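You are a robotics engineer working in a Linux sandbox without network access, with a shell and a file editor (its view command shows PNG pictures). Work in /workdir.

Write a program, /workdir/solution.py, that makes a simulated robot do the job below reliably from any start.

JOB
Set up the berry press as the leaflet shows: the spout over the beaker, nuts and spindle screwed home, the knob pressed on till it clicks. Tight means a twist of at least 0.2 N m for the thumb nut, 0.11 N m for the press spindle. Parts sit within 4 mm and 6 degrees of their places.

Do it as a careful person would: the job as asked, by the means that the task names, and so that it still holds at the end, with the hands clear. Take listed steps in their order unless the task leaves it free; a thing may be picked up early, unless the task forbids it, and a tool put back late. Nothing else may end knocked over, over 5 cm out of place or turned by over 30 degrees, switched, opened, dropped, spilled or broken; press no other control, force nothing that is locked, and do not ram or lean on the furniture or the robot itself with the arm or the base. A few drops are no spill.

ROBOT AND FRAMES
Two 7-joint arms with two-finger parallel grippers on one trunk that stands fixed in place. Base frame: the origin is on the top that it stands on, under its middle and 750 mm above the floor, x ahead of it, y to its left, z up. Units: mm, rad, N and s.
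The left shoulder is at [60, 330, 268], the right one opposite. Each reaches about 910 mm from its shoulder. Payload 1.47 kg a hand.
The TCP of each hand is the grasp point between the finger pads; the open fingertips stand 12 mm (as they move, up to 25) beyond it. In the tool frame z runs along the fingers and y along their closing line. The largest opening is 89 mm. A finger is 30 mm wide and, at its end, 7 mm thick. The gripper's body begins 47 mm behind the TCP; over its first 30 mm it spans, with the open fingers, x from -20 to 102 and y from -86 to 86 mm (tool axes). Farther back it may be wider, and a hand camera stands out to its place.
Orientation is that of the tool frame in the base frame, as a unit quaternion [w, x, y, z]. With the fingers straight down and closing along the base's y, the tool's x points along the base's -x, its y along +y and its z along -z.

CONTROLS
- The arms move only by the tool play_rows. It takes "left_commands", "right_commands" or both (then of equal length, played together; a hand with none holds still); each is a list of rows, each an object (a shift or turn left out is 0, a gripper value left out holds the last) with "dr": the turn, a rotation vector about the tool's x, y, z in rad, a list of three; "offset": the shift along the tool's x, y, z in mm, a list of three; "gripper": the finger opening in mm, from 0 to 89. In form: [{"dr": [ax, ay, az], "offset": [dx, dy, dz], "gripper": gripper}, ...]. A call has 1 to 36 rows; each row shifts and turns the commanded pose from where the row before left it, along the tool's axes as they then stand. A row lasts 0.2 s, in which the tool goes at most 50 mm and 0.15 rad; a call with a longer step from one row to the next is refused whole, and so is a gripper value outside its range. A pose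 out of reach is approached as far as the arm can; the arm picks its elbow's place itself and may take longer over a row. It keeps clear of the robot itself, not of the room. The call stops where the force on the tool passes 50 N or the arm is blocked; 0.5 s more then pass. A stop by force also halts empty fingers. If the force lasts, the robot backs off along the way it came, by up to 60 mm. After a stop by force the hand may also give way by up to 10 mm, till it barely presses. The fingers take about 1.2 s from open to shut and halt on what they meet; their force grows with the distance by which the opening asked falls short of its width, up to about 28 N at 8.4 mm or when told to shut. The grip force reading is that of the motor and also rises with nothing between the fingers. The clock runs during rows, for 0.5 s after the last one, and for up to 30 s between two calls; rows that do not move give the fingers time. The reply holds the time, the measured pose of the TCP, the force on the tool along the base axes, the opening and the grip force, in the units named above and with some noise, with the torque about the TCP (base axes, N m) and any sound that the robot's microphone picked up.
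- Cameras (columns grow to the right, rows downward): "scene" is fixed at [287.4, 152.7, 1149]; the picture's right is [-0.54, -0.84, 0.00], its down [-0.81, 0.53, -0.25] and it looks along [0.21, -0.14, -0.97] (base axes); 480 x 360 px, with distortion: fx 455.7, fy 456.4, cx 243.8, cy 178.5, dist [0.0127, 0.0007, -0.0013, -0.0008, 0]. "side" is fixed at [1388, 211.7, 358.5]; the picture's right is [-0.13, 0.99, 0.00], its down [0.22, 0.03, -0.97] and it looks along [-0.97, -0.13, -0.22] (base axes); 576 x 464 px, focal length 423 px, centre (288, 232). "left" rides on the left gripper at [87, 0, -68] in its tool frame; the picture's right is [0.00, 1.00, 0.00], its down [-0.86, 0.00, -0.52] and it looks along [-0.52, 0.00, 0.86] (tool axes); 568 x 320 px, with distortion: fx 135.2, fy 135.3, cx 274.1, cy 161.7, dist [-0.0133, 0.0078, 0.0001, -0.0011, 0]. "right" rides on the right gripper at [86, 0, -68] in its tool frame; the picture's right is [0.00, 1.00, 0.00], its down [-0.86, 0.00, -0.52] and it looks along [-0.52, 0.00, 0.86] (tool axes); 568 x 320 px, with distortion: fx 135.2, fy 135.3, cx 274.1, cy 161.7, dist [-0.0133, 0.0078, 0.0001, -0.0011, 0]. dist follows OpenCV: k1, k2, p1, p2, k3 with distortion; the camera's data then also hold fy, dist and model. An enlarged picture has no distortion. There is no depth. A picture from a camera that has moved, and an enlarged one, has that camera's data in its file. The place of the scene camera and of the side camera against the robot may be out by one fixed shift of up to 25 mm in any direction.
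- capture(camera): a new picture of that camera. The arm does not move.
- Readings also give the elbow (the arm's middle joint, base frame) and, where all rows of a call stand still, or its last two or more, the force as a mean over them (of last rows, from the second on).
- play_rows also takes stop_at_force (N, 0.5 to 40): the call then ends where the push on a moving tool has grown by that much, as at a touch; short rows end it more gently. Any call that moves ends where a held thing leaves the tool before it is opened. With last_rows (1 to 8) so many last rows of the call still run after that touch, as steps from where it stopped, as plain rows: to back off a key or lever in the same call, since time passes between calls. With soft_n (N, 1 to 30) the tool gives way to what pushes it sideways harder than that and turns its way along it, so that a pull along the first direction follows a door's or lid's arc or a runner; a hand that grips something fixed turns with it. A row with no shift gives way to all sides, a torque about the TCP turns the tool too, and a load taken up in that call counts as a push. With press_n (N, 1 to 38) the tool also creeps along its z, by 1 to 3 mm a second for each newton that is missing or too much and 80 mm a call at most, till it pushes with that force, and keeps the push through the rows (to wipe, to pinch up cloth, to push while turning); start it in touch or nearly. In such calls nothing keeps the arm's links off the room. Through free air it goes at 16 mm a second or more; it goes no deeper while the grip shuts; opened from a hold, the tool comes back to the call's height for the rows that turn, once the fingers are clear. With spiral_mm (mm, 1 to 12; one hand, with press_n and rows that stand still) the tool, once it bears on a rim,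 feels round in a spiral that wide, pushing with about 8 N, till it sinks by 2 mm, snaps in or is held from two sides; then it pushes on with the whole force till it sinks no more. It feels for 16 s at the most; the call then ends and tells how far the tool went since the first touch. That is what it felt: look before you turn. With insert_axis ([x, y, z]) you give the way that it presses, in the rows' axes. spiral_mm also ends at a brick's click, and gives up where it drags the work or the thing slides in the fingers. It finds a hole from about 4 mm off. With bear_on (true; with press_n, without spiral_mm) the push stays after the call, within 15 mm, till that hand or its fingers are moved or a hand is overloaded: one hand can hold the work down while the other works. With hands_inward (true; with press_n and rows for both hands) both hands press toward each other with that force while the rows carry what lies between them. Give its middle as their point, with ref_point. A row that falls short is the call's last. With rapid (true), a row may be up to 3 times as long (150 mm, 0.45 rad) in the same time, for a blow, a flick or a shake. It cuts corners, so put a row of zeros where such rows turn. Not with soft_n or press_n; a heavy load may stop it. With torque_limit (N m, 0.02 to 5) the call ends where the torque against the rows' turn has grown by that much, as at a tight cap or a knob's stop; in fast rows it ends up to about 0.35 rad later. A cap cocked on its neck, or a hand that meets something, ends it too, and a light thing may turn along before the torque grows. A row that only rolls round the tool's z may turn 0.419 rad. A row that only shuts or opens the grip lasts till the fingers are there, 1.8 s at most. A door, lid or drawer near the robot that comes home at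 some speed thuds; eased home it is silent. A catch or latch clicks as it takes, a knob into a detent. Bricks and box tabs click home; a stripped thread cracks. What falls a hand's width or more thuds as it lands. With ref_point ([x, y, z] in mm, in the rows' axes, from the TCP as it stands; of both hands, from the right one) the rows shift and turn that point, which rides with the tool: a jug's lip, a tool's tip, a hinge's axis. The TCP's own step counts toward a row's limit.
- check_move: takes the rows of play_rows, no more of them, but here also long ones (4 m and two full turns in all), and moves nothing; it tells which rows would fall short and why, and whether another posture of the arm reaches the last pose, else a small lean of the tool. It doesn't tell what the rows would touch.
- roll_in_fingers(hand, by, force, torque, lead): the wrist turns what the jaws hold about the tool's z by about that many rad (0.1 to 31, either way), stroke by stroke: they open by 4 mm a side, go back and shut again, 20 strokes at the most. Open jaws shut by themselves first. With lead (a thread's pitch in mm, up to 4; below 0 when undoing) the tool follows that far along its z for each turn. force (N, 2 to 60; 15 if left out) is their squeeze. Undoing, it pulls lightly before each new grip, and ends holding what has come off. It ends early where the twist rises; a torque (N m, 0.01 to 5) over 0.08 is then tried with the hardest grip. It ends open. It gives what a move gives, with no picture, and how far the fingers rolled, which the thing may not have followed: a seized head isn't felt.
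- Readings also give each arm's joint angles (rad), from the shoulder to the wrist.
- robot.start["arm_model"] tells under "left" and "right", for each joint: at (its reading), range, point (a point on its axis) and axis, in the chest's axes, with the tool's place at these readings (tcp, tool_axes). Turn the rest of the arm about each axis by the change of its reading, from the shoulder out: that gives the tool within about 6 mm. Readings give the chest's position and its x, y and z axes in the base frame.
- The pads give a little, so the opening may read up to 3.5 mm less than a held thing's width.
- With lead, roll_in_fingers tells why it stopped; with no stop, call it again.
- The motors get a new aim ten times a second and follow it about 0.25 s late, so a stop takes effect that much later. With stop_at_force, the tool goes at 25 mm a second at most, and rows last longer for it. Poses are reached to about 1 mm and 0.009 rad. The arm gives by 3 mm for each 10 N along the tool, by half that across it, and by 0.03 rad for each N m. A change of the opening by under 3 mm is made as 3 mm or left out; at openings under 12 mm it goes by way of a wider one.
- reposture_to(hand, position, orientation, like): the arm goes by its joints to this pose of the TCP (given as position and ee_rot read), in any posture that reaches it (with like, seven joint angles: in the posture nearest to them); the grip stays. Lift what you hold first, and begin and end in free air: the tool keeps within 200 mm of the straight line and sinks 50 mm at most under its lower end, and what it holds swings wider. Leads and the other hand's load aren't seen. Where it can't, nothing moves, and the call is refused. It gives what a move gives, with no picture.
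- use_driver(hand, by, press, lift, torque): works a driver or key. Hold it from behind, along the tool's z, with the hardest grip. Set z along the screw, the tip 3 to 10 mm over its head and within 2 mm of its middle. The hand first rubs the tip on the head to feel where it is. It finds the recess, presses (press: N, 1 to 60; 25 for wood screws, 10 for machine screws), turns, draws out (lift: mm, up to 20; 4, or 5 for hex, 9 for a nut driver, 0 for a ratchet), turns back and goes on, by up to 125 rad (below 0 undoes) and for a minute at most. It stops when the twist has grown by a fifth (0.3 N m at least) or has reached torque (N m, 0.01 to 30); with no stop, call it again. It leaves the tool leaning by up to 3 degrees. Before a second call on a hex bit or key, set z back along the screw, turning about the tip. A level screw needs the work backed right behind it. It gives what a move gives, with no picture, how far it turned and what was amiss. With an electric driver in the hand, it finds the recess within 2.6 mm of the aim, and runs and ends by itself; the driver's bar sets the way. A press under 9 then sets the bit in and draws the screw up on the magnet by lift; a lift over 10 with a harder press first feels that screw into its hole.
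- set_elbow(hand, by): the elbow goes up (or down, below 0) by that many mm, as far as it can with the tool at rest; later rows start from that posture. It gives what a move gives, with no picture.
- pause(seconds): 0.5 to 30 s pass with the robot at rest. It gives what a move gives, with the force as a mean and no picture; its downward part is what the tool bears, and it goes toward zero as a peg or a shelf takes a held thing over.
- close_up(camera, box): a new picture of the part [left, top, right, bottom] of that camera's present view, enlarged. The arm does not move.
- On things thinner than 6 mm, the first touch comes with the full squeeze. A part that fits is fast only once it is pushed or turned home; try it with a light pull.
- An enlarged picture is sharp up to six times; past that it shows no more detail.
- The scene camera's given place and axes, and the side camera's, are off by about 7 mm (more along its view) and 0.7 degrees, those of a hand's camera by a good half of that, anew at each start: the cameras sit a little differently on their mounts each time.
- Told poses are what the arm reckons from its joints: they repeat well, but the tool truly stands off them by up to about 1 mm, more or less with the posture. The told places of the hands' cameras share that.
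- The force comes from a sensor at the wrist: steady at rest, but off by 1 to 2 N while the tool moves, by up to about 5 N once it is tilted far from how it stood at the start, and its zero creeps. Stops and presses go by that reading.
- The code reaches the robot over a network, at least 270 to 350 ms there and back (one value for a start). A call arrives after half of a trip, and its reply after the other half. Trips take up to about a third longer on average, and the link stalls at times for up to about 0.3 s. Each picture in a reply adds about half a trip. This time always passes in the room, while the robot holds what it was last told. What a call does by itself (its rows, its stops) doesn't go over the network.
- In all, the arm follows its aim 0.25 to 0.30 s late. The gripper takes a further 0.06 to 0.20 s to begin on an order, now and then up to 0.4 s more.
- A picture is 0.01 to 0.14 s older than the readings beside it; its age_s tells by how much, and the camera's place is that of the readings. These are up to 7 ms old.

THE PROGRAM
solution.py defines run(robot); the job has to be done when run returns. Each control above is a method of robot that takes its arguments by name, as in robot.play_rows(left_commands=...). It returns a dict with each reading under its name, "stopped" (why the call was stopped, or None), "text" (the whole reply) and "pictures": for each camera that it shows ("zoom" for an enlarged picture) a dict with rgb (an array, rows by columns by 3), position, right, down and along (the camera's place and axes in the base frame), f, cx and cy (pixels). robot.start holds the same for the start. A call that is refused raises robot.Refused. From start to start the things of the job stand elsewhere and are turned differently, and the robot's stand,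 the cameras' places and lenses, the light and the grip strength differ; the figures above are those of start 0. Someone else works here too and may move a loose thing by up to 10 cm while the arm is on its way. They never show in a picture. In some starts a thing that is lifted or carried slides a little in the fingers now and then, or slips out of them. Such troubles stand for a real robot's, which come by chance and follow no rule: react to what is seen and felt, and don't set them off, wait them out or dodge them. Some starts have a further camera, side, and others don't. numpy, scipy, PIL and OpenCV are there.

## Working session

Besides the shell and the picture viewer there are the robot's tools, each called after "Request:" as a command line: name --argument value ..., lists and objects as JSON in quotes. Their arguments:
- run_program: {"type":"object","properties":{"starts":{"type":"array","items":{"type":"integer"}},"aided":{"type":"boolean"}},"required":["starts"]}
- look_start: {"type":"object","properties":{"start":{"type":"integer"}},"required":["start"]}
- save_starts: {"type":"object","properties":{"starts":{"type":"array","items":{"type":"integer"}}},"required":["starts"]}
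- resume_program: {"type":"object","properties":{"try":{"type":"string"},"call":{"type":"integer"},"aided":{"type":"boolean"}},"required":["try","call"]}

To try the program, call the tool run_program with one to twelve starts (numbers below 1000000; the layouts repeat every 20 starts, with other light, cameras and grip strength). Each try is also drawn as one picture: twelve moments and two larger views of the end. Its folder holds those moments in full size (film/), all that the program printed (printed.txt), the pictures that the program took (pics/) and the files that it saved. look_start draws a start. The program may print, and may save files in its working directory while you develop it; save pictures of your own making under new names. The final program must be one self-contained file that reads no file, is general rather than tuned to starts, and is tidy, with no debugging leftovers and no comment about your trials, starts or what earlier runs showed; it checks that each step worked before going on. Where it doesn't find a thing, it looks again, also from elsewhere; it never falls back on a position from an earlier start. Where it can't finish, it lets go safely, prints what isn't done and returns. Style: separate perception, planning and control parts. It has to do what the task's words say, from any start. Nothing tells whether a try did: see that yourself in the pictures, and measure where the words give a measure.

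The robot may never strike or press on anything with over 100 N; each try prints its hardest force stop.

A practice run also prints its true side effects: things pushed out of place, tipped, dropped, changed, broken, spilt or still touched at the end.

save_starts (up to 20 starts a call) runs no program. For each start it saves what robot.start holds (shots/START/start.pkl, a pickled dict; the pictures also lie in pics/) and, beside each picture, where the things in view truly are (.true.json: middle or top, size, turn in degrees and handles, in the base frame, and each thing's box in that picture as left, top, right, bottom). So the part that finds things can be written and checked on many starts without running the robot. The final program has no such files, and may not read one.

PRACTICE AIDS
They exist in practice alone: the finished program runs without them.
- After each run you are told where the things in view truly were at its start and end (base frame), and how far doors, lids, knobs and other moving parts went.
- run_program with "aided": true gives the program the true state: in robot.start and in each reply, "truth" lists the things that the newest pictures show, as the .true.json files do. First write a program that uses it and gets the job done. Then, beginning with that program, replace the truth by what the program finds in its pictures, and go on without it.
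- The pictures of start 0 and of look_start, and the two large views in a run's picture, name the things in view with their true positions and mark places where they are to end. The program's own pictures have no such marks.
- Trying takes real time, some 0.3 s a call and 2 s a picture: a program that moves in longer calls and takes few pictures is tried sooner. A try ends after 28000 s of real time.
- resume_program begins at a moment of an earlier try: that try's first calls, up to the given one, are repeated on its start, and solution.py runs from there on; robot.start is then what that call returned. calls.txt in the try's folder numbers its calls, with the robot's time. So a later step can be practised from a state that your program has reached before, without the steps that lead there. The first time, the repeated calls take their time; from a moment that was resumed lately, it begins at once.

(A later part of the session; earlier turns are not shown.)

```bash
cd /workdir && cat src/00_head.py src/10_geometry.py src/15_shapes.py src/17_things.py
```

```text
"""Sets up the berry press as its leaflet shows.

Order of work: beaker, juice pan, basket, pressing plate, cross beam, two thumb nuts,
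spindle, star knob.  The file has five parts: geometry, perception, planning, control
and the job itself.  Units are mm, rad, N and s, in the robot's base frame.
"""
import copy
from contextlib import suppress
from dataclasses import dataclass, field, replace
from typing import Callable

import cv2
import numpy as np
from scipy.spatial.transform import Rotation
# ======================================================================================
# Geometry
# ======================================================================================

X, Y, Z = np.eye(3)
CORNERS = np.array([(x, y, z) for x in (-1, 1) for y in (-1, 1) for z in (-1, 1)])


def vec(x, y, z):
    return np.array([x, y, z], float)


def unit(v):
    return v / np.linalg.norm(v)


def turn(rotation_vector):
    """The rotation matrix of a rotation vector."""
    return cv2.Rodrigues(np.asarray(rotation_vector, float))[0]


def turn_of(matrix):
    """The rotation vector of a rotation matrix."""
    return Rotation.from_matrix(matrix).as_rotvec()


def heading(angle):
    return vec(np.cos(angle), np.sin(angle), 0)


def bearing(v):
    return float(np.arctan2(v[1], v[0]))


def wrap(angle, period=2 * np.pi):
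    return (angle + period / 2) % period - period / 2


def flat_distance(a, b):
    return float(np.hypot(a[0] - b[0], a[1] - b[1]))


class Pose:
    """A rigid placement: a position p and a rotation matrix R."""

    def __init__(self, p=(0, 0, 0), R=None):
        self.p = np.array(p, float)
        self.R = np.eye(3) if R is None else np.array(R, float)

    @staticmethod
    def upright(p, yaw=0.0):
        return Pose(p, turn(Z * yaw))

    def __matmul__(self, other):
        if isinstance(other, Pose):
            return Pose(self.R @ other.p + self.p, self.R @ other.R)
        return np.asarray(other, float) @ self.R.T + self.p

    def inverse(self):
        return Pose(-self.R.T @ self.p, self.R.T)

    def shifted(self, by):
        return Pose(self.p + by, self.R)

    def at_height(self, z):
        return Pose(vec(self.p[0], self.p[1], z), self.R)

    def nudged(self, twist):
        """Shifted along and turned about its own axes."""
        return self @ Pose(twist[:3], turn(twist[3:]))

    def toward(self, other, share):
        spin = turn(turn_of(self.R.T @ other.R) * share)
        return Pose(self.p + share * (other.p - self.p), self.R @ spin)

    def gap(self, other):
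        """The distance and the angle to another pose."""
        return np.linalg.norm(other.p - self.p), np.linalg.norm(turn_of(self.R.T @ other.R))

    def turned(self, angle):
        """Turned about its own z."""
        return Pose(self.p, self.R @ turn(Z * angle))

    @property
    def yaw(self):
        return bearing(self.R[:, 0])

    @property
    def tilt(self):
        return float(np.arccos(np.clip(self.R[2, 2], -1, 1)))


class Solid:
    """A box, or a cylinder along its own z with an optional bore, for clearance and for hiding."""

    def __init__(self, pose, half, bore=None):
        self.pose, self.half, self.bore = pose, np.array(half, float), bore

    @staticmethod
    def box(xs, ys, zs):
        bounds = np.sort(np.array([xs, ys, zs], float), axis=1)
        return Solid(Pose(bounds.mean(1)), np.diff(bounds, axis=1)[:, 0] / 2)

    @staticmethod
    def cylinder(radius, zs, x=0.0, y=0.0, bore=-np.inf):
        return Solid(Pose((x, y, np.mean(zs))), (radius, radius, (zs[1] - zs[0]) / 2), bore)

    def at(self, pose):
        return Solid(pose @ self.pose, self.half, self.bore)

    def distance(self, points):
        local = np.abs((points - self.pose.p) @ self.pose.R)
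        excess = local - self.half
        if self.bore is not None:
            radius = np.hypot(local[:, 0], local[:, 1])
            excess = np.c_[np.maximum(radius - self.half[0], self.bore - radius), excess[:, 2]]
        return np.linalg.norm(np.maximum(excess, 0), axis=1) + np.minimum(excess.max(1), 0)

    def gap(self, spheres):
        """The smallest gap to spheres, given as rows of x, y, z and radius."""
        return float((self.distance(spheres[:, :3]) - spheres[:, 3]).min())

    def hides(self, eye, points):
        """Which of the points lie behind this solid as seen from the eye."""
        start = (eye - self.pose.p) @ self.pose.R
        ray = (points - eye) @ self.pose.R + 1e-9
        low, high = (-self.half - start) / ray, (self.half - start) / ray
        enter = np.maximum(np.minimum(low, high).max(-1), 0)
        leave = np.minimum(np.maximum(low, high).min(-1), 0.99)
        if self.bore is None:
            return enter < leave
        square = (ray[:, :2] ** 2).sum(1)
        middle = -(ray[:, :2] @ start[:2]) / square
        miss = start[:2] @ start[:2] - square * middle ** 2
        outer, inner = (np.sqrt(np.maximum(r ** 2 - miss, 0) / square) for r in (self.half[0], max(self.bore, 0)))
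        enter, leave = np.maximum(enter, middle - outer), np.minimum(leave, middle + outer)
        return (enter < leave) & ((enter < middle - inner) | (leave > middle + inner))


def hidden_by(solids, eye, points):
    hidden = np.zeros(len(points), bool)
    for solid in solids:
        hidden |= solid.hides(eye, points)
    return hidden


def spheres_at(pose, spheres):
    return np.c_[pose @ spheres[:, :3], spheres[:, 3]]


def looking_down(azimuth, lean=0.0):
    """The tool's rotation with the fingers down and the camera toward the azimuth.

    A positive lean turns the fingers toward the camera's side, about their closing line.
    """
    return turn(Z * azimuth) @ np.diag([1.0, -1.0, -1.0]) @ turn(Y * lean)


def all_round(count):
    return np.arange(count) * 2 * np.pi / count
# ======================================================================================
# Geometry: outlines.  An outline is a function of the eye's place in a thing's own frame
# that gives the points and tangents of the edges seen from there.
# ======================================================================================

MAT_TOP, MAT_HALF_LENGTH, MAT_FRONT, MAT_BACK = 12.0, 420.0, -230.0, 120.0
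BOARD_TOP, DISH_FLOOR, DISH_RIM = 28.3, 72.0, 76.0
POST_OFFSET, POST_RADIUS, POST_SHOULDER, STUD_TOP = 88.0, 7.5, 161.6, 189.0
RECESS = vec(0, -94.6, 24.0)
BLOCK_PLACE, BLOCK_HEIGHT = vec(170, 65, MAT_TOP), 22.0
SPOUT_HEIGHT, SPOUT_RADIUS = 13.3, 4.2
BEAM_THICKNESS, NUT_HUB, KNOB_HUB, KNOB_HEIGHT = 14.0, 7.0, 10.0, 26.0
SPINDLE_PITCH, THREAD_LENGTH, HEX_TOP, SPINDLE_LENGTH, HEX_CORNER = 4.0, 50.0, 66.0, 77.0, 12.7


def curves(*pieces):
    return np.vstack([p[0] for p in pieces]), np.vstack([p[1] for p in pieces])


def only(piece, keep):
    return piece[0][keep], piece[1][keep]


def arc(centre, radius, count, middle=0.0, half=np.pi):
    angles = middle + half * ((np.arange(count) + 0.5) / count * 2 - 1)
    cos, sin = np.cos(angles), np.sin(angles)
    return centre + radius * np.c_[cos, sin, 0 * cos], np.c_[-sin, cos, 0 * cos]


def segment(a, b, count):
    shares = (np.arange(count)[:, None] + 0.5) / count
    return a + shares * (b - a), np.tile(unit(b - a), (count, 1))


def polygon(corners, count):
    return curves(*[segment(a, b, count) for a, b in zip(corners, np.roll(corners, -1, 0))])


def facing(eye, contour):
    """The part of a level, anticlockwise contour whose wall faces the eye."""
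    points, tangents = contour
    return only(contour, ((eye - points) * np.cross(tangents, Z)).sum(1) > 0)


def prism(eye, contour, bottom, top):
    """The upper and lower edges of a level contour drawn out from bottom to top."""
    upper, lower = (contour[0] + Z * top, contour[1]), (contour[0] + Z * bottom, contour[1])
    return curves(upper if eye[2] > top else facing(eye, upper), lower if eye[2] < bottom else facing(eye, lower))


def flanks(eye, a, b, radius, count):
    """The two silhouette lines of the cylinder from a to b."""
    axis = unit(b - a)
    out = eye - a - axis * ((eye - a) @ axis)
    lean = radius / max(np.linalg.norm(out), 1e-6)
    if lean >= 0.9:
        return np.zeros((0, 3)), np.zeros((0, 3))
    offsets = [radius * (lean * unit(out) + side * np.sqrt(1 - lean ** 2) * np.cross(axis, unit(out)))
               for side in (-1, 1)]
    return curves(*[segment(a + o, b + o, count) for o in offsets])


def drum(eye, radius, bottom, top, count):
    return curves(prism(eye, arc(0 * Z, radius, count), bottom, top),
                  flanks(eye, Z * bottom, Z * top, radius, max(int(count * (top - bottom) / radius / 9), 2)))


def both_ends(radius, length, count):
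    return curves(arc(0 * Z, radius, count), arc(Z * length, radius, count))


def outside(eye, piece, *solids):
    """A piece of an outline without what the solids hide."""
    return only(piece, ~hidden_by(solids, eye, piece[0]))


def placed(outline, pose):
    """The outline of a thing that stands at a pose in another frame."""
    def in_frame(eye):
        points, tangents = outline(pose.inverse() @ eye)
        return pose @ points, tangents @ pose.R.T
    return in_frame


def stud_outline(eye):
    """A post's upper end; the origin is on the table under it."""
    shoulder = outside(eye, arc(Z * POST_SHOULDER, POST_RADIUS, 16), Solid.cylinder(4, (POST_SHOULDER, STUD_TOP)))
    return curves(shoulder, arc(Z * STUD_TOP, 3.0, 8),
                  flanks(eye, Z * 100, Z * 160, POST_RADIUS, 10), flanks(eye, Z * 168, Z * 186, 4.0, 6))


def studs_outline(eye):
    return curves(*[placed(stud_outline, Pose(X * x))(eye) for x in (-POST_OFFSET, POST_OFFSET)])


def dish_outline(eye):
    return curves(arc(Z * DISH_RIM, 67, 60), arc(Z * DISH_RIM, 63.1, 60))


def board_outline(eye):
    z = BOARD_TOP
    edges = curves(segment(vec(-100, -127, z), vec(100, -127, z), 24), segment(vec(-100, 77, z), vec(100, 77, z), 24),
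                   segment(vec(-112, -115, z), vec(-112, 65, z), 20), segment(vec(112, -115, z), vec(112, 65, z), 20),
                   arc(vec(0, RECESS[1], z), 24.1, 36))
    return outside(eye, edges, Solid.cylinder(70, (DISH_RIM - 12, DISH_RIM)))


def stand_outline(eye):
    """The bare stand: origin on the table under its spindle axis, posts along x, recess at -y."""
    return curves(board_outline(eye), dish_outline(eye), studs_outline(eye))


def block_outline(eye):
    square = polygon(20.0 * np.array([[1, 1, 0], [-1, 1, 0], [-1, -1, 0], [1, -1, 0]]), 12)
    return curves(prism(eye, square, 0, BLOCK_HEIGHT), arc(Z * BLOCK_HEIGHT, 7.35, 24))


def beaker_outline(eye):
    return curves(drum(eye, 23, 0, 40, 48), only(arc(Z * 40, 20, 48), np.full(48, eye[2] > 40)))


def pan_outline(eye):
    """The spout points along -y."""
    spout = flanks(eye, vec(0, -63, SPOUT_HEIGHT), vec(0, -91, SPOUT_HEIGHT), SPOUT_RADIUS, 20)
    return curves(drum(eye, 62, 0, 24, 72), arc(Z * 24, 59, 72), outside(eye, spout, Solid.cylinder(62, (0, 24))))


def basket_outline(eye):
    return curves(drum(eye, 45, 3, 60, 64), arc(Z * 60, 42, 64))


def plate_outline(eye):
    disc = outside(eye, drum(eye, 40.5, 0, 5, 72), Solid.cylinder(11.5, (5, 35.7)))
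    boss = curves(arc(Z * 35.7, 11, 20), flanks(eye, Z * 13, Z * 35, 11, 6))
    return curves(disc, outside(eye, boss, Solid.cylinder(40.5, (0, 5))))


def beam_outline(eye):
    """The beam lies along x."""
    angles = np.linspace(0.9, np.pi - 0.9, 12)
    boss = (np.c_[35.7 * np.cos(angles), 19.7 * np.sin(angles), 0 * angles],
            np.array([unit(vec(-35.7 * np.sin(a), 19.7 * np.cos(a), 0)) for a in angles]))
    half = curves(arc(X * POST_OFFSET, 12.7, 14, 0, np.pi / 2), segment(vec(86, 13, 0), vec(30, 13, 0), 14), boss,
                  segment(vec(-30, 13, 0), vec(-86, 13, 0), 14))
    holes = [arc(vec(x, 0, BEAM_THICKNESS), r, 16) for x, r in ((-POST_OFFSET, 4.4), (0, 7.1), (POST_OFFSET, 4.4))]
    return curves(prism(eye, curves(half, (-half[0], -half[1])), 0, BEAM_THICKNESS), *holes)


def nut_outline(eye):
    wheel = outside(eye, drum(eye, 13.85, 5, 16, 42), Solid.cylinder(NUT_HUB, (0, 4.9)))
    hub = outside(eye, drum(eye, NUT_HUB, 0, 5, 21), Solid.cylinder(14, (5.1, 16)))
    return curves(wheel, hub, outside(eye, both_ends(4.2, 16, 18), Solid.cylinder(NUT_HUB, (0.1, 15.9))))


def knob_outline(eye):
    """One of the six lobes points along x."""
    star = curves(*[arc(18 * heading(a), 8.5, 12, a, 1.45) for a in all_round(6)])
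    body = [Solid.cylinder(8.2, (11.7, 25.7), *18 * heading(a)[:2]) for a in all_round(6)]
    body += [Solid.cylinder(18, (11.7, 25.7)), Solid.cylinder(KNOB_HUB - 0.3, (0.3, 11.4))]
    edges = curves(prism(eye, star, 11.4, KNOB_HEIGHT), drum(eye, KNOB_HUB, 0, 11.4, 24), arc(0 * Z, 5.2, 16))
    return outside(eye, edges, *body)


def spindle_outline(eye):
    """The origin is at the thread's tip, z runs to the pin, and a corner of the hexagon points along x."""
    corners = np.array([HEX_CORNER * heading(a) for a in all_round(6)])
    lit = ((eye - corners) * (corners + np.roll(corners, -1, 0))).sum(1) > 0
    ridges = [segment(c + Z * THREAD_LENGTH, c + Z * HEX_TOP, 5) for c in corners[lit | np.roll(lit, 1)]]
    head = curves(prism(eye, polygon(corners, 6), THREAD_LENGTH, HEX_TOP), *ridges)
    shading = [flanks(eye, Z * 2, Z * (THREAD_LENGTH - 2), radius, 12) for radius in (2.0, 5.3)]
    ends = curves(*shading, facing(eye, arc(Z * 0.5, 5.2, 12)),
                  flanks(eye, Z * HEX_TOP, Z * (SPINDLE_LENGTH - 1), 5, 5),
                  prism(eye, arc(0 * Z, 4.2, 14), SPINDLE_LENGTH, SPINDLE_LENGTH))
    pin, thread = Solid.cylinder(5, (HEX_TOP, SPINDLE_LENGTH)), Solid.cylinder(6, (0, THREAD_LENGTH))
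    return curves(outside(eye, head, pin, thread),
                  outside(eye, ends, Solid.cylinder(HEX_CORNER - 1, (THREAD_LENGTH, HEX_TOP))))
# ======================================================================================
# Geometry: the hand, the parts and where they belong
# ======================================================================================

PAD_HALF_WIDTH = 15.0


def finger_reach(opening):
    """How far the fingertips stand beyond the TCP; they swing on 55 mm links."""
    return np.sqrt(55 ** 2 - (opening / 2 - 9) ** 2) - 30


def hand_solids(opening):
    """What hides things from the hand's own camera, in the tool frame."""
    tip, inner = finger_reach(opening) + 1, opening / 2 - 0.5
    solids = [Solid.box((-38, 38), (-52, 52), (-150, -46))]
    for side in (-1, 1):
        solids += [Solid.box((-16, 16), (side * inner, side * (inner + 8.5)), (tip - 43, tip)),
                   Solid.box((-10, 10), (side * inner, side * (inner + 16)), (tip - 43, tip - 9)),
                   Solid.box((-19, 19), (side * inner, side * (inner + 22)), (-50, tip - 34)),
                   Solid.box((-14, 14), (0, side * (inner + 50)), (-70, tip - 50))]
    return solids


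def hand_spheres(opening):
    """The room that the hand takes, in the tool frame."""
    tip, inner = finger_reach(opening), opening / 2
    spheres = [(92, 0, -87, 26), (60, 0, -115, 20), (-49, 0, -105, 25), (0, 0, -130, 42), (0, 0, -180, 46)]
    for side in (-1, 1):
        spheres += [(x, side * (inner + 3.5), tip - back, 3.5) for x in (-11.5, 0, 11.5) for back in (3.5, 14, 26, 38)]
        spheres += [(0, side * (inner + 7), tip - back, 8) for back in (16, 28)]
        spheres += [(0, side * (inner + 10), tip - 42, 15), (0, side * (inner / 2 + 36), -45, 17),
                    (0, side * (inner / 2 + 44), -62, 18), (0, side * 22, -80, 34)]
    return np.array(spheres, float)


@dataclass
class Grip:
    """A way to hold a part: the tool's pose and the pads' contact in the part's frame."""
    pose: Pose
    contact: np.ndarray
    width: float
    opening: float
    cost: float


def grip_from_above(contact, floor, width, opening, azimuth=0.0, lean=0.0, cost=0.0):
    """floor is the height that the lowest corner of a finger goes down to."""
    R = looking_down(azimuth, np.radians(lean))
    tip_height = floor + PAD_HALF_WIDTH * abs(np.sin(np.radians(lean)))
    tip = contact + R[:, 2] * (tip_height - contact[2]) / R[2, 2]
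    return Grip(Pose(tip - R[:, 2] * finger_reach(width), R), contact, width, opening, cost)


def grips_across(contact, floor, width, cost=0.0):
    """Grips from outside: straight or leaning, with a roomy or a tight opening."""
    return [grip_from_above(contact, floor, width, width + room, 0, lean, cost + abs(lean) / 12 + (room < 10))
            for lean in (0, 15, -15, 30, -30) for room in (15, 8)]


def grips_on_wall(radius, height, floor, angles):
    return [grip_from_above(radius * heading(a) + Z * height, floor, 5, 18, a + side * np.pi / 2)
            for a in angles for side in (-1, 1)]


def grips_on_lying(rest, contact, width, leans, azimuths=(0.0, np.pi), cost=0.0):
    """Grips on a part that lies on its side, given in its own frame."""
    grips = [grip_from_above(rest @ contact, 1.5, width, width + room, azimuth, lean,
                             cost + abs(lean - leans[0]) / 12 + (room < 10))
             for azimuth in azimuths for lean in leans for room in (12, 7)]
    return [replace(grip, pose=rest.inverse() @ grip.pose, contact=contact) for grip in grips]


def grips_for_tipping(rest, contact, width, swing):
    """Grips with which a part can be tipped by swing about its y while the hand stays off the floor.

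    The hand can lean less far with its camera underneath.  Low parts need the pads' very corners.
    """
    grips = []
    for azimuth, lean in ((0, -0.39 * swing), (np.pi, 0.61 * swing)):
        R = rest.R.T @ looking_down(azimuth + np.pi * (swing < 0), lean * np.sign(swing))
        grips += [Grip(Pose(contact + R @ vec(aside, 0, depth - finger_reach(width)), R), contact, width,
                       min(width + 14, 89), (8 - depth) / 3 + abs(aside) / 6)
                  for depth in (8, 4, 1, -1, -2.5) for aside in (0, 3, -3, 6, -6)]
    return grips


@dataclass(eq=False)
class Kind:
    """What is known of a thing.  Its frame stands at its foot, with z along its axis.

    symmetry tells in how many turns about z it looks the same, 0 for a round thing.
    rest is how it lies on the mat: its pose over an upright frame there, and the height of
    the edges that it then shows best from above.  plain is the support that its outline
    needs for a sighting, and texture the size of the detail that is blurred away first.
    tilts are the angles, in degrees, at which it may come to lie after a fall, and waist
    the height and the width at which it is then taken to be set right.
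    """
    name: str
    outline: Callable
    solids: list
    symmetry: int = 1
    grips: list = field(default_factory=list)
    rest: tuple = None
    plain: float = 0.6
    texture: float = 0.0
    tilts: tuple = ()
    waist: tuple = None

    @property
    def turns(self):
        return all_round(self.symmetry or 24)

    @property
    def top_view(self):
        """Its edges from straight above as it rests."""
        return placed(self.outline, self.rest[0])(Z * 5000)

    @property
    def radius(self):
        return np.linalg.norm(self.top_view[0][:, :2], axis=1).max()

    def tipped(self, tilt):
        """Its pose over an upright frame on the floor when it lies tilted about its y."""
        cos, sin = np.cos(tilt), np.sin(tilt)
        lowest = min(s.pose.p[2] * cos - s.half[2] * abs(cos) - s.half[0] * sin for s in self.solids)
        return Pose((-self.waist[0] * sin, 0, -lowest), turn(Y * tilt))

    def bounds(self, pose, margin):
        """Points all round it as it stands at a pose."""
        return pose @ np.vstack([solid.pose @ (CORNERS * (solid.half + margin)) for solid in self.solids])


# The surroundings, in the stand's frame.
TABLE = Solid.box((-MAT_HALF_LENGTH - 150, MAT_HALF_LENGTH + 150), (MAT_FRONT - 35, MAT_BACK + 100), (-30, 0))
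MAT = Solid.box((-MAT_HALF_LENGTH, MAT_HALF_LENGTH), (MAT_FRONT, MAT_BACK), (0, MAT_TOP))
BOARD = Solid.box((-112, 112), (-127, 77), (MAT_TOP, BOARD_TOP))
LEAFLET = Solid(Pose((10, 222, 132), turn(X * -0.53)), (240, 3, 154))
KITCHENWARE = Solid.box((250, 600), (150, 500), (0, 200))

UPRIGHT = Pose()
LYING = Pose((-38.3, 0, 5.97), turn(Y * np.radians(84.5)))

STAND = Kind("stand", stand_outline, [
    BOARD, Solid.cylinder(40, (BOARD_TOP, 62)),
    Solid.cylinder(67, (62, DISH_FLOOR)), Solid.cylinder(67, (DISH_FLOOR, DISH_RIM), bore=63),
    *[Solid.cylinder(radius, (BOARD_TOP, top), x) for x in (-POST_OFFSET, POST_OFFSET)
      for radius, top in ((14, 36.5), (POST_RADIUS, POST_SHOULDER), (4, STUD_TOP))]],
    rest=(Pose(-Z * MAT_TOP), DISH_RIM - MAT_TOP), plain=0.45)
BLOCK = Kind("block", block_outline, [Solid.box((-20, 20), (-20, 20), (0, BLOCK_HEIGHT))], 4,
             rest=(UPRIGHT, BLOCK_HEIGHT))
BEAKER = Kind("beaker", beaker_outline, [Solid.cylinder(23, (0, 40), bore=20)], 0,
              grips_across(Z * 30, 16, 45), (UPRIGHT, 40), 0.45, tilts=(90, 180), waist=(22, 45))
PAN = Kind("pan", pan_outline,
           [Solid.cylinder(62, (0, 24), bore=59), Solid.cylinder(62, (0, 3)), Solid.box((-5, 5), (-92, -62), (9, 18))],
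           1, grips_on_wall(59.6, 17, 10, np.radians(np.arange(-60, 241, 15))), (UPRIGHT, 24))
BASKET = Kind("basket", basket_outline, [Solid.cylinder(45, (0, 60), bore=42), Solid.cylinder(45, (0, 42))], 0,
              grips_on_wall(42.1, 52, 45.5, [0]), (UPRIGHT, 60))
PLATE = Kind("plate", plate_outline, [Solid.cylinder(40.5, (0, 5)), Solid.cylinder(11, (5, 35.7))], 0,
             grips_across(Z * 26, 14, 21.6), (UPRIGHT, 5), tilts=(134,), waist=(2.5, 80))
BEAM = Kind("beam", beam_outline,
            [Solid.box((-101, 101), (-13, 13), (0, BEAM_THICKNESS)), Solid.cylinder(20, (0, BEAM_THICKNESS))], 2,
            grips_across(Z * 7, 1.5, 39.3) + grips_across(vec(-50, 0, 7), 1.5, 25.6, 3)
            + grips_across(vec(50, 0, 7), 1.5, 25.6, 3), (UPRIGHT, BEAM_THICKNESS))
NUT = Kind("thumb nut", nut_outline, [Solid.cylinder(13.7, (5, 16)), Solid.cylinder(NUT_HUB, (0, 5))], 0,
           grips_across(Z * 10.5, 3, 26.8), (UPRIGHT, 16), tilts=(36, 90, 180), waist=(10.5, 26.8))
SPINDLE = Kind("spindle", spindle_outline,
               [Solid.cylinder(6, (0, SPINDLE_LENGTH)), Solid.cylinder(HEX_CORNER, (THREAD_LENGTH, HEX_TOP))], 6,
               grips_on_lying(LYING, Z * 58, 24.9, (0, 15, -15, 30, -30))
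               + grips_on_lying(LYING, Z * 68, 24.9, (0, 15, -15), cost=2)
               + grips_on_lying(LYING, Z * 29, 11.8, (0, 15, -15), cost=1), (LYING, 11), 0.52, 1.0)
KNOB = Kind("knob", knob_outline, [Solid.cylinder(26, (11.4, KNOB_HEIGHT)), Solid.cylinder(KNOB_HUB, (0, 11.4))], 6,
            grips_across(Z * 19, 10, 51.9), (UPRIGHT, KNOB_HEIGHT), 0.45, tilts=(35, 90, 180), waist=(18.7, 51.9))
NUT_TOP_GRIPS = NUT.grips[:2]
SPINDLE_SIDE_GRIPS = grips_on_lying(LYING, Z * 58, 24.9, (-18, -10, -25), [0.0])
SPINDLE_TOP_GRIPS = [grip_from_above(Z * 58, 48, 21.6, 40, np.pi / 2)]



@dataclass(eq=False)
class Thing:
    """A thing in the room; pose is None while its place isn't known.  Once handled, it may have fallen over."""
    kind: Kind
    pose: Pose = None
    handled: bool = False
    fitted: bool = False

    @property
    def solids(self):
        return [] if self.pose is None else [solid.at(self.pose) for solid in self.kind.solids]


@dataclass
class Thread:
    """travel is the way from first resting on the thread to home, pace the turn in one row."""
    pitch: float
    travel: float
    torque: float
    pace: float


@dataclass(eq=False)
class Seat:
    """Where a part is to be set down, in the frame of the thing that takes it.

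    entry is the height above that place at which the two may first touch.  grips are those
    that may bring the part there, and turns are its turns about its z that will do.  Once
    there, it is screwed along a thread, or pressed till it clicks, or just let go.  A part
    that lies on its side is first stood up in the seat named by via.  pegs are the points
    of the seat that the held part would hide; it is held to one side while they are looked at.
    """
    base: Thing
    place: Pose
    entry: float
    grips: list
    turns: np.ndarray = field(default_factory=lambda: all_round(24))
    thread: Thread = None
    clicks: bool = False
    via: "Seat" = None
    pegs: tuple = ()

    @property
    def pose(self):
        return self.base.pose @ self.place

    def nearest(self, pose):
        """The seated pose that is turned most like the given one."""
        spin = (self.pose.inverse() @ pose).yaw
        return self.pose.turned(spin if len(self.turns) > 2 else min(self.turns, key=lambda a: abs(wrap(a - spin))))


class Workplace:
    """All that is known of the things on the table."""

    def __init__(self):
        self.stand, self.block = Thing(STAND), Thing(BLOCK)
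        self.parts = [Thing(kind) for kind in (PAN, BASKET, PLATE, BEAM, KNOB, SPINDLE, NUT, NUT, BEAKER)]
        self.robot_solids = []

    def all_of(self, kind):
        return [part for part in self.parts if part.kind is kind]

    @property
    def loose_parts(self):
        return [part for part in self.parts if not part.fitted]

    def on_floor(self, point):
        """The point of the board, the mat or the table that lies under a point."""
        local = self.stand.pose.inverse() @ point
        tops = [s.pose.p[2] + s.half[2] for s in (MAT, BOARD) if (np.abs(local - s.pose.p) < s.half)[:2].all()]
        return vec(point[0], point[1], max(tops, default=0.0))

    def solids(self, *without):
        things = [self.stand, self.block, *self.parts]
        return [solid for thing in things if thing not in without for solid in thing.solids]

    def obstacles(self, *without):
        return self.solids(*without) + self.robot_solids + [solid.at(self.stand.pose) for solid in (LEAFLET, KITCHENWARE)]
```

```bash
cd /workdir && cat src/20_fit.py src/25_find.py
```

```text
# ======================================================================================
# Perception: pictures, and the fitting of known outlines to their edges
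# ======================================================================================


def camera_pose(picture):
    u, _, vt = np.linalg.svd(np.array([picture[k] for k in ("right", "down", "along")], float).T)
    return Pose(picture["position"], u @ vt)


class View:
    """An enlarged (hence undistorted) picture with its camera.

    mount corrects the told camera pose.  blockers are solids that hide what lies behind them.
    """

    def __init__(self, picture, mount=None, blockers=()):
        self.told = camera_pose(picture)
        self.camera = self.told @ (mount or Pose())
        self.f = float(picture["f"])
        self.centre = np.array([picture["cx"], picture["cy"]], float)
        rgb = np.asarray(picture["rgb"])[..., :3].astype(np.float32)
        self.size = np.array(rgb.shape[1::-1])
        self.blockers = list(blockers)
        self.smooth(16 * np.sqrt(rgb + 4), 0.8)

    def smooth(self, tone, blur):
        self.tone = cv2.GaussianBlur(tone, (0, 0), blur)
        self.grain = max(float(np.median(edge_tensor(self.tone)[2])) ** 0.5, 0.3)
        self._fields = {}

    def blurred(self, blur):
        view = copy.copy(self)
        if blur > 0:
            view.smooth(self.tone, blur)
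        return view

    def behind(self, solids):
        """The same view with more things in the way."""
        view = copy.copy(self)
        view.blockers = self.blockers + solids
        return view

    def project(self, points):
        local = (points - self.camera.p) @ self.camera.R
        return local[..., :2] / np.maximum(local[..., 2:], 1.0) * self.f + self.centre

    def scale(self, point):
        """Pixels per millimetre at a point."""
        return self.f / max((point - self.camera.p) @ self.camera.R[:, 2], 1.0)

    def inside(self, pixels, border=3):
        return ((pixels > border) & (pixels < self.size - 1 - border)).all(-1)

    def shows(self, points):
        seen = self.inside(self.project(points))
        return seen & ~hidden_by(self.blockers, self.camera.p, points) if seen.any() else seen

    def normals(self, points, tangents):
        along = self.project(points + 0.05 * tangents) - self.project(points)
        along /= np.linalg.norm(along, axis=-1, keepdims=True) + 1e-12
        return np.stack([along[..., 1], -along[..., 0]], -1)

    def field(self, blur):
        blur = round(blur * 2) / 2
        if blur not in self._fields:
            self._fields[blur] = edge_field(cv2.GaussianBlur(self.tone, (0, 0), blur) if blur else self.tone)
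        return self._fields[blur]


def sample(image, pixels):
    """Bilinear samples of an image at a two-dimensional array of pixels."""
    if pixels.size == 0:
        return np.zeros(pixels.shape[:2] + image.shape[2:], np.float32)
    pixels = np.clip(pixels, -10, 10000).astype(np.float32)
    return cv2.remap(image, pixels[..., 0], pixels[..., 1], cv2.INTER_LINEAR, borderMode=cv2.BORDER_REPLICATE)


def edge_tensor(image):
    gx = cv2.Sobel(image, cv2.CV_32F, 1, 0, scale=1 / 8)
    gy = cv2.Sobel(image, cv2.CV_32F, 0, 1, scale=1 / 8)
    return (gx * gx - gy * gy).sum(2), 2 * (gx * gy).sum(2), (gx * gx + gy * gy).sum(2)


def edge_field(image, valid=None):
    """Edges as doubled-angle vectors, whose length levels off at 1 on clear edges."""
    c, s, energy = edge_tensor(image)
    floor = 9 * float(np.median(energy if valid is None else energy[valid])) + 0.2
    return np.dstack([c, s]) / (energy + floor)[..., None]


def doubled(normals):
    return np.stack([normals[..., 0] ** 2 - normals[..., 1] ** 2, 2 * normals[..., 0] * normals[..., 1]], -1)


def placed_outline(outline, pose, view):
    """The points and tangents of an outline that a view shows, in the part's own frame."""
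    eye = pose.inverse() @ view.camera.p
    points, tangents = outline(eye)
    end_on = np.abs(((points - eye) * tangents).sum(1)) > 0.9 * np.linalg.norm(points - eye, axis=1)
    return only((points, tangents), view.shows(pose @ points) & ~end_on)


def search(views, outline, pose, spans, spins=(0.0,), step=1.0):
    """The best match among a grid of shifts along a pose's own axes and a list of spins about its z."""
    ticks = [np.arange(-round(span / step), round(span / step) + 1) * step for span in spans]
    shifts = np.stack(np.meshgrid(*ticks), -1).reshape(-1, 3) @ pose.R.T
    scores = np.zeros((len(spins), len(shifts)))
    for view in views:
        edges = view.field(np.clip(0.55 * step * view.scale(pose.p) - 0.5, 0, 5))
        for k, spin in enumerate(spins):
            turned = pose.turned(spin)
            points, tangents = placed_outline(outline, turned, view)
            pixels = view.project(turned @ points + shifts[:, None])
            normals = view.normals(turned @ points, tangents @ turned.R.T)
            scores[k] += ((sample(edges, pixels) * doubled(normals)).sum(-1) * view.inside(pixels)).sum(1)
    spin, shift = np.unravel_index(scores.argmax(), scores.shape)
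    return pose.turned(spins[spin]).shifted(shifts[shift])


@dataclass
class Matches:
    """Outline points, each with the edge pixel found for it along its normal."""
    view: View
    points: np.ndarray
    pixels: np.ndarray
    normals: np.ndarray
    weights: np.ndarray

    def misses(self, pose):
        return ((self.view.project(pose @ self.points) - self.pixels) * self.normals).sum(1)


def match(view, outline, pose, window):
    points, tangents = placed_outline(outline, pose, view)
    pixels = view.project(pose @ points)
    normals = view.normals(pose @ points, tangents @ pose.R.T)
    if len(points) == 0:
        return Matches(view, points, pixels, normals, np.zeros(0))
    offsets = np.arange(-window - 1, window + 1.1, 0.5)
    across = pixels[:, None] + offsets[:, None] * normals[:, None]
    along = np.stack([-normals[:, 1], normals[:, 0]], -1)[:, None]
    profile = sum(sample(view.tone, across + k * along) for k in (-3, -1.5, 0, 1.5, 3)) / 5
    slope = np.linalg.norm(profile[:, 2:] - profile[:, :-2], axis=2)
    before, here, after = slope[:, :-2], slope[:, 1:-1], slope[:, 2:]
    offsets = offsets[2:-2]
    merit = ((here > before) & (here >= after)) * np.sqrt(here) * np.exp(-(offsets / window) ** 2)
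    pick = np.arange(len(points)), merit.argmax(1)
    a, b, c = before[pick], here[pick], after[pick]
    found = merit.max(1) > 0
    offset = np.where(found, offsets[pick[1]] + 0.25 * (a - c) / np.minimum(a - 2 * b + c, -1e-6), 0)
    weights = found * b ** 2 / (b ** 2 + (2.5 * view.grain) ** 2)
    return Matches(view, points, pixels + offset[:, None] * normals, normals, weights)


def solve(matches, pose, prior, freedom, tolerance, mount=None, mount_freedom=np.zeros(6)):
    """Robust least squares for a part's pose and, if wanted, for the camera's mount.

    freedom holds the expected size of the three shifts and three turns from prior, in the
    part's own axes; 0 holds one fixed.
    """
    spread = np.r_[freedom, mount_freedom]
    for _ in range(6):
        rows, misses, weights = [], [], []
        for m in matches:
            if mount is not None:
                m.view.camera = m.view.told @ mount
            camera = m.view.camera
            local = camera.inverse() @ (pose @ m.points)
            depth = np.maximum(local[:, 2:], 1.0)
            pull = m.view.f / depth * np.c_[m.normals, -(m.normals * local[:, :2] / depth).sum(1)]
            on_part = pull @ camera.R.T @ pose.R
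            rows.append(np.c_[on_part, np.cross(m.points, on_part), -pull, -np.cross(local, pull)])
            misses.append(m.misses(pose))
            weights.append(m.weights)
        J, r = np.vstack(rows) * spread, np.concatenate(misses)
        w = np.concatenate(weights) / (1 + (r / tolerance) ** 2) ** 2
        offs = [prior.inverse() @ pose, mount or Pose()]
        strayed = np.concatenate([np.r_[o.p, turn_of(o.R)] for o in offs])
        strayed = np.divide(strayed, spread, out=np.zeros(12), where=spread > 0)
        step = -np.linalg.solve(J.T @ (J * w[:, None]) + np.eye(12), J.T @ (w * r) + strayed) * spread
        pose = pose.nudged(step[:6])
        if mount is not None:
            mount = mount.nudged(step[6:])
    for m in matches:
        if mount is not None:
            m.view.camera = m.view.told @ mount
    return pose, mount


def support(views, outline, pose):
    """The share of an outline's visible points that lie on an edge of their own direction."""
    votes = []
    for view in views:
        points, tangents = placed_outline(outline, pose, view)
        normals = view.normals(pose @ points, tangents @ pose.R.T)
        edges = sample(view.field(max(0.25 * view.scale(pose.p), 0.5)), view.project(pose @ points)[None])[0]
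        votes += list((edges * doubled(normals)).sum(1))
    return float(np.mean(votes)) if len(votes) >= 25 else 0.0


def refine(views, outline, pose, freedom, windows=(6, 4, 3, 2, 2)):
    """Settles an outline on the nearest edges; gives the pose and its support."""
    prior = pose
    for window in windows:
        matches = [match(view, outline, pose, window) for view in views]
        pose, _ = solve(matches, pose, prior, freedom, window / 3)
    return pose, support(views, outline, pose)
# ======================================================================================
# Perception: finding things, and telling exactly where they are
# ======================================================================================

CELL = 1.5
FAINT = 0.3


def locate(views, kind, pose, frame, freedom, spans, spins=(0.0,)):
    """Fits a thing's outline near a pose; gives the fitted pose and its support.

    freedom (see solve), the spans of the search along each axis and its spins about z
    are all meant in the given frame.
    """
    inner = frame.inverse() @ pose
    outline = placed(kind.outline, inner)
    views = [view.blurred(kind.texture * view.scale(frame.p))
             for view in views if len(placed_outline(outline, frame, view)[0])]
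    if not views:
        return pose, 0.0
    frame, score = refine(views, outline, search(views, outline, frame, spans, spins), freedom)
    return frame @ inner, score


def centre_spout(views, pose):
    """Turns a pan onto the strip that is least like the ground or a shadow on it; edges alone mislead here."""
    angles, radii = np.radians(np.arange(-20, 20.1, 0.25)), np.arange(70, 91, 1.5)
    points = pose @ (np.array([np.outer(radii, heading(a - np.pi / 2)) for a in angles]) + Z * SPOUT_HEIGHT)
    oddness = np.zeros(len(angles))
    for view in views:
        seen = view.behind([PAN.solids[0].at(pose)]).shows(points.reshape(-1, 3)).reshape(points.shape[:2])
        colours = sample(view.tone, view.project(points))[:, seen.mean(0) > 0.8]
        if colours.size:
            ground = np.median(colours, 0)
            shade = np.minimum((colours * ground).sum(2) / (ground * ground).sum(1), 1)
            odd = ((colours - shade[..., None] * ground) ** 2).sum(2)
            oddness += (odd / (odd + 150)).sum(1)
    strip = np.ones(2 * round(SPOUT_RADIUS / radii.mean() / (angles[1] - angles[0])) + 1)
    return pose.turned(angles[np.convolve(oddness, strip, "same").argmax()]) if oddness.any() else pose


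def ripple(view, points):
    """How purely the brightness ripples with the spindle's pitch, along the rows of a 1 mm grid of points."""
    pixels = view.project(points)
    image = cv2.GaussianBlur(sample(view.tone, pixels).mean(2), (1, 0), 0, sigmaY=0.8)
    fine = (image - cv2.GaussianBlur(image, (0, 1), 1.5)) * view.inside(pixels, 4)
    phase = 2 * np.pi / SPINDLE_PITCH * np.arange(image.shape[1], dtype=np.float32)
    waves = cv2.GaussianBlur(np.dstack([fine * np.cos(phase), fine * np.sin(phase), fine ** 2]), (0, 1), 5)
    share = 2 * (waves[..., 0] ** 2 + waves[..., 1] ** 2) / (waves[..., 2] + (0.7 * view.grain) ** 2)
    return cv2.blur(share ** 2, (41, 5))


def grid(frame, half_x, half_y):
    """Points 1 mm apart in a frame's xy plane."""
    xs, ys = np.meshgrid(np.arange(-half_x, half_x + 1), np.arange(-half_y, half_y + 1))
    return frame @ np.dstack([xs, ys, 0 * xs])


def thread_support(view, spindle):
    """The ripple on the side of a spindle's thread that faces the camera."""
    middle, axis = spindle @ (Z * THREAD_LENGTH / 2), spindle.R[:, 2]
    across = unit(np.cross(view.camera.p - middle, axis))
    frame = Pose(middle, np.c_[axis, across, np.cross(axis, across)]) @ Pose(Z * 5)
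    return float(ripple(view, grid(frame, 21, 3))[3, 21])


def locate_part(views, kind, pose):
    """Fits a part that lies or stands near a pose; gives the fitted pose and its support."""
    frame = Pose(np.mean([solid.at(pose).pose.p for solid in kind.solids], 0))
    has_yaw = bool(kind.symmetry) or np.sin(pose.tilt) > 0.2
    spins = np.arange(-6, 6.1, 1.5) / kind.radius if has_yaw else [0.0]
    pose, score = locate(views, kind, pose, frame, (4, 4, 0.5, 0.003, 0.003, 0.1 * has_yaw), (5, 5, 0), spins)
    if kind is SPINDLE:
        score += 0.5 * max(thread_support(view, pose) for view in views)
    return centre_spout(views, pose) if kind is PAN else pose, score


def locate_in_hand(views, kind, pose, grip, tool, turned_over):
    """Fits a held part.  It may have slid down between the pads, and so also aside once it is turned over."""
    frame = Pose.upright(pose @ grip.contact, bearing(np.cross(tool.R[:, 1], Z)))
    lean = 0.02 if kind is SPINDLE else 0.008
    freedom = (3 if turned_over else 0.1, 1, 4, 0.006, lean, 0.01 * bool(kind.symmetry))
    return locate(views, kind, pose, frame, freedom, (8 if turned_over else 0, 1, 10))


def locate_seat(views, seat):
    """How far the views have a seat from where it is taken to be, as a motion in the base frame."""
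    mouth, base = seat.place.p + Z * seat.entry, seat.base.pose

    def landmarks(eye):
        edges = seat.base.kind.outline(eye)
        return only(edges, np.abs(edges[0][:, 2] - mouth[2]) < 65)

    pose, score = locate(views, replace(seat.base.kind, outline=landmarks), base, Pose(base @ mouth),
                         (1.5, 1.5, 0.5, 0, 0, 0.01), (3, 3, 0))
    return pose @ base.inverse() if score > FAINT else Pose()


def footprint(view, height):
    """The first and the last cell of the part of a level plane that a view takes in."""
    pixels = view.size * [[0, 0], [0, 1], [1, 0], [1, 1]]
    rays = np.c_[(pixels - view.centre) / view.f, np.ones(4)] @ view.camera.R.T
    descent = np.maximum(-rays[:, 2:], 0.55 * np.linalg.norm(rays, axis=1, keepdims=True))
    cells = ((view.camera.p + rays * (view.camera.p[2] - height) / descent)[:, :2] / CELL).astype(int)
    return cells.min(0), cells.max(0)


def level_edges(views, height):
    """The views' edges laid onto a level plane; gives the number of the first cell, and the cells."""
    bounds = np.array([footprint(view, height) for view in views])
    first = bounds[:, 0].min(0)
    shape = (bounds[:, 1].max(0) - first)[::-1]
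    total, count = np.zeros((*shape, 2), np.float32), np.zeros(shape, np.float32)
    for view, (low, high) in zip(views, bounds):
        xs, ys = np.meshgrid(np.arange(low[0], high[0]) * CELL, np.arange(low[1], high[1]) * CELL)
        points = np.dstack([xs, ys, np.full(xs.shape, height)])
        pixels, sparse = view.project(points), points[::4, ::4]
        hidden = hidden_by(view.blockers, view.camera.p, sparse.reshape(-1, 3)).reshape(sparse.shape[:2])
        valid = view.inside(pixels, 4) & (cv2.resize(np.float32(hidden), xs.shape[::-1]) == 0)
        if not valid.any():
            continue
        image = sample(cv2.GaussianBlur(view.tone, (0, 0), 0.4 * CELL * view.scale(points[valid].mean(0))), pixels)
        part = np.s_[low[1] - first[1]:high[1] - first[1], low[0] - first[0]:high[0] - first[0]]
        total[part] += edge_field(image, valid) * valid[..., None]
        count[part] += valid
    return first, cv2.GaussianBlur(total / np.maximum(count, 1)[..., None], (0, 0), 0.6)


def peaks(scores, first, allowed, count):
    """The highest peaks among the allowed cells, each as its spot on the mat and its row and column."""
    rows, columns = np.nonzero((scores == cv2.dilate(scores, np.ones((13, 13)))) & (scores > 0.2 * scores.max()))
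    spots = np.c_[(np.c_[columns, rows] + first) * CELL, np.full(len(rows), MAT_TOP)]
    free = np.nonzero(allowed(spots))[0]
    return [(spots[k], (rows[k], columns[k])) for k in free[np.argsort(-scores[rows[free], columns[free]])][:count]]


def template(points, tangents, half):
    cells = np.round(points / CELL).astype(int) + half
    image = np.zeros((2 * half + 1, 2 * half + 1, 2), np.float32)
    np.add.at(image, (cells[:, 1], cells[:, 0]), doubled(np.cross(tangents, Z)) / len(points))
    return image


def candidates(views, kind, count, allowed=lambda spots: np.ones(len(spots), bool)):
    """The poses, at allowed spots, in which a thing's level edges best match those in the views."""
    rest, level = kind.rest
    first, edges = level_edges(views, MAT_TOP + level)
    points, tangents = kind.top_view
    points, tangents = only((points, tangents), (np.abs(points[:, 2] - level) < 8) & (np.abs(tangents[:, 2]) < 0.5))
    half = int(np.linalg.norm(points[:, :2], axis=1).max() / CELL) + 2
    edges = np.pad(edges, ((half, half), (half, half), (0, 0)))
    looks_round = np.abs((points * tangents).sum(1)).max() < 0.1
    yaws = [0.0] if looks_round else np.arange(0, 2 * np.pi / (1 if rest.tilt > 0.1 else kind.symmetry), 3 / half)
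    scores, best_yaws = -np.inf, 0.0
    for yaw in yaws:
        R = turn(Z * yaw)
        score = cv2.matchTemplate(edges, template(points @ R.T, tangents @ R.T, half), cv2.TM_CCORR)
        scores, best_yaws = np.maximum(scores, score), np.where(score > scores, yaw, best_yaws)
    for spot, cell in peaks(scores, first, allowed, count):
        pose = Pose.upright(spot, best_yaws[cell]) @ rest
        if looks_round and kind.symmetry:
            near = [view for view in views if len(placed_outline(kind.outline, pose, view)[0])]
            pose = search(near, kind.outline, pose, (2, 2, 0), all_round(120), 2.0)
        yield pose


def spindle_candidates(views, allowed, on_floor):
    """The shiny spindle has poor edges, so it is sought by the ripple of its thread."""
    found = []
    for view in views:
        low, high = np.array(footprint(view, MAT_TOP + 11)) * CELL
        for yaw in all_round(36)[:18]:
            frame = Pose.upright(np.r_[(low + high) / 2, MAT_TOP + 11], yaw)
            points = grid(frame, *np.abs(frame.R[:2, :2]).T @ (high - low) / 2)
            strength = ripple(view, points)
            best = (strength == cv2.dilate(strength, np.ones((21, 21)))) & (strength > 0.12)
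            free = allowed(points[best] - 11 * Z) & view.shows(points[best])
            found += [(peak, view, spot, yaw) for peak, spot in zip(strength[best][free], points[best][free])]
    for _, view, spot, yaw in sorted(found, key=lambda entry: -entry[0])[:5]:
        for way in (yaw, yaw + np.pi):
            frame = Pose.upright(on_floor(spot + 13 * heading(way)), way)
            spins = np.linspace(-0.2, 0.2, 9)
            yield locate([view], SPINDLE, frame @ LYING, frame, (3, 3, 0, 0, 0, 0.1), (14, 8, 0), spins)[0]


def fallen_candidates(views, kind, allowed, on_floor):
    """All the ways in which a part may lie, fitted at the spots where edges of every direction crowd."""
    first, edges = level_edges(views, MAT_TOP + 12)
    blur = 0.7 * kind.radius / CELL
    crowding = (cv2.GaussianBlur(np.linalg.norm(edges, axis=2), (0, 0), blur)
                - np.linalg.norm(cv2.GaussianBlur(edges, (0, 0), blur), axis=2))
    for spot, _ in peaks(crowding, first, allowed, 5):
        frame = Pose(on_floor(spot))
        sharpest = sorted([view for view in views if view.shows(spot[None] + 12 * Z)[0]],
                          key=lambda view: -view.scale(spot))[:2]
        for tilt in (0, *kind.tilts):
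            spins = all_round(36) if tilt % 180 else np.arange(0, 2 * np.pi / (kind.symmetry or 100), 0.1)
            rest = kind.tipped(np.radians(tilt))
            pose = search(sharpest, placed(kind.outline, rest), frame, (16, 16, 0), spins, 2.0) @ rest
            if tilt % 180 and kind.symmetry:
                pose = search(sharpest, kind.outline, pose, (0, 0, 0), np.arange(0, 2 * np.pi / kind.symmetry, 0.1))
            yield pose


def best_sighting(sightings, least):
    pose, score = max(sightings, key=lambda sighting: sighting[1], default=(None, 0.0))
    return pose if score > least else None


def find_stand(view):
    """The stand's pose, or None."""
    poses = [search([view], stand_outline, pose, (6, 6, 12), (-0.02, 0, 0.02), 1.5)
             for pose in candidates([view], STAND, 3)]
    freedom = (5, 5, 10, 0.01, 0.01, 0.03)
    return best_sighting([refine([view], stand_outline, pose, freedom, (3, 2, 2)) for pose in poses], STAND.plain)


def find_part(views, part, workplace):
    """A part's pose: where it was, or else wherever the views show one of its kind; or None."""
    kind, stand, others = part.kind, workplace.stand.pose, workplace.solids(part)
    views = [view.behind(others + [LEAFLET.at(stand)]) for view in views]

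    def on_mat(spots):
        room = np.min([solid.distance(spots + 2 * Z) for solid in others], 0)
        return (room > kind.solids[0].half[:2].min() - 4) & (MAT.at(stand).distance(spots) < 35)

    def on_table(spots):
        room = np.min([solid.distance(spots + 25 * Z) for solid in others], 0)
        return (room > 0) & (TABLE.at(stand).distance(spots - (MAT_TOP + 1) * Z) < 0)

    sightings = [locate_part(views, kind, part.pose)] if part.pose else []
    if part.handled or best_sighting(sightings, kind.plain + 0.2) is None:
        if kind is SPINDLE:
            poses = spindle_candidates(views, on_table, workplace.on_floor)
        else:
            poses = list(candidates(views, kind, 4, on_mat))
            if part.handled and kind.tilts:
                poses += fallen_candidates(views, kind, on_table, workplace.on_floor)
        sightings += [locate_part(views, kind, pose) for pose in poses]
    return best_sighting(sightings, kind.plain)


def calibrate(views, stands):
    """The stand's pose, the hand camera's true place against its told one, and their support.

    views show the stand from several sides, and stands are its poses as each has them.
    """
    matches = [match(view, stand_outline, stand, 2) for view, stand in zip(views, stands)]
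    prior = Pose.upright(np.mean([stand.p for stand in stands], 0) * [1, 1, 0], stands[0].yaw)
    freedom, mount_freedom = (20, 20, 0, 0, 0, 0.05), (4, 4, 6, 0.007, 0.007, 0.007)
    stand, mount = prior, Pose()
    for tolerance in (50, 10, 3, 1):
        stand, mount = solve(matches, stand, prior, freedom, tolerance, mount, mount_freedom)
    for window in (3, 2):
        matches = [match(view, stand_outline, stand, window) for view in views]
        stand, mount = solve(matches, stand, prior, freedom, window / 3, mount, mount_freedom)
    return stand, mount, min(support([view], stand_outline, stand) for view in views)
```

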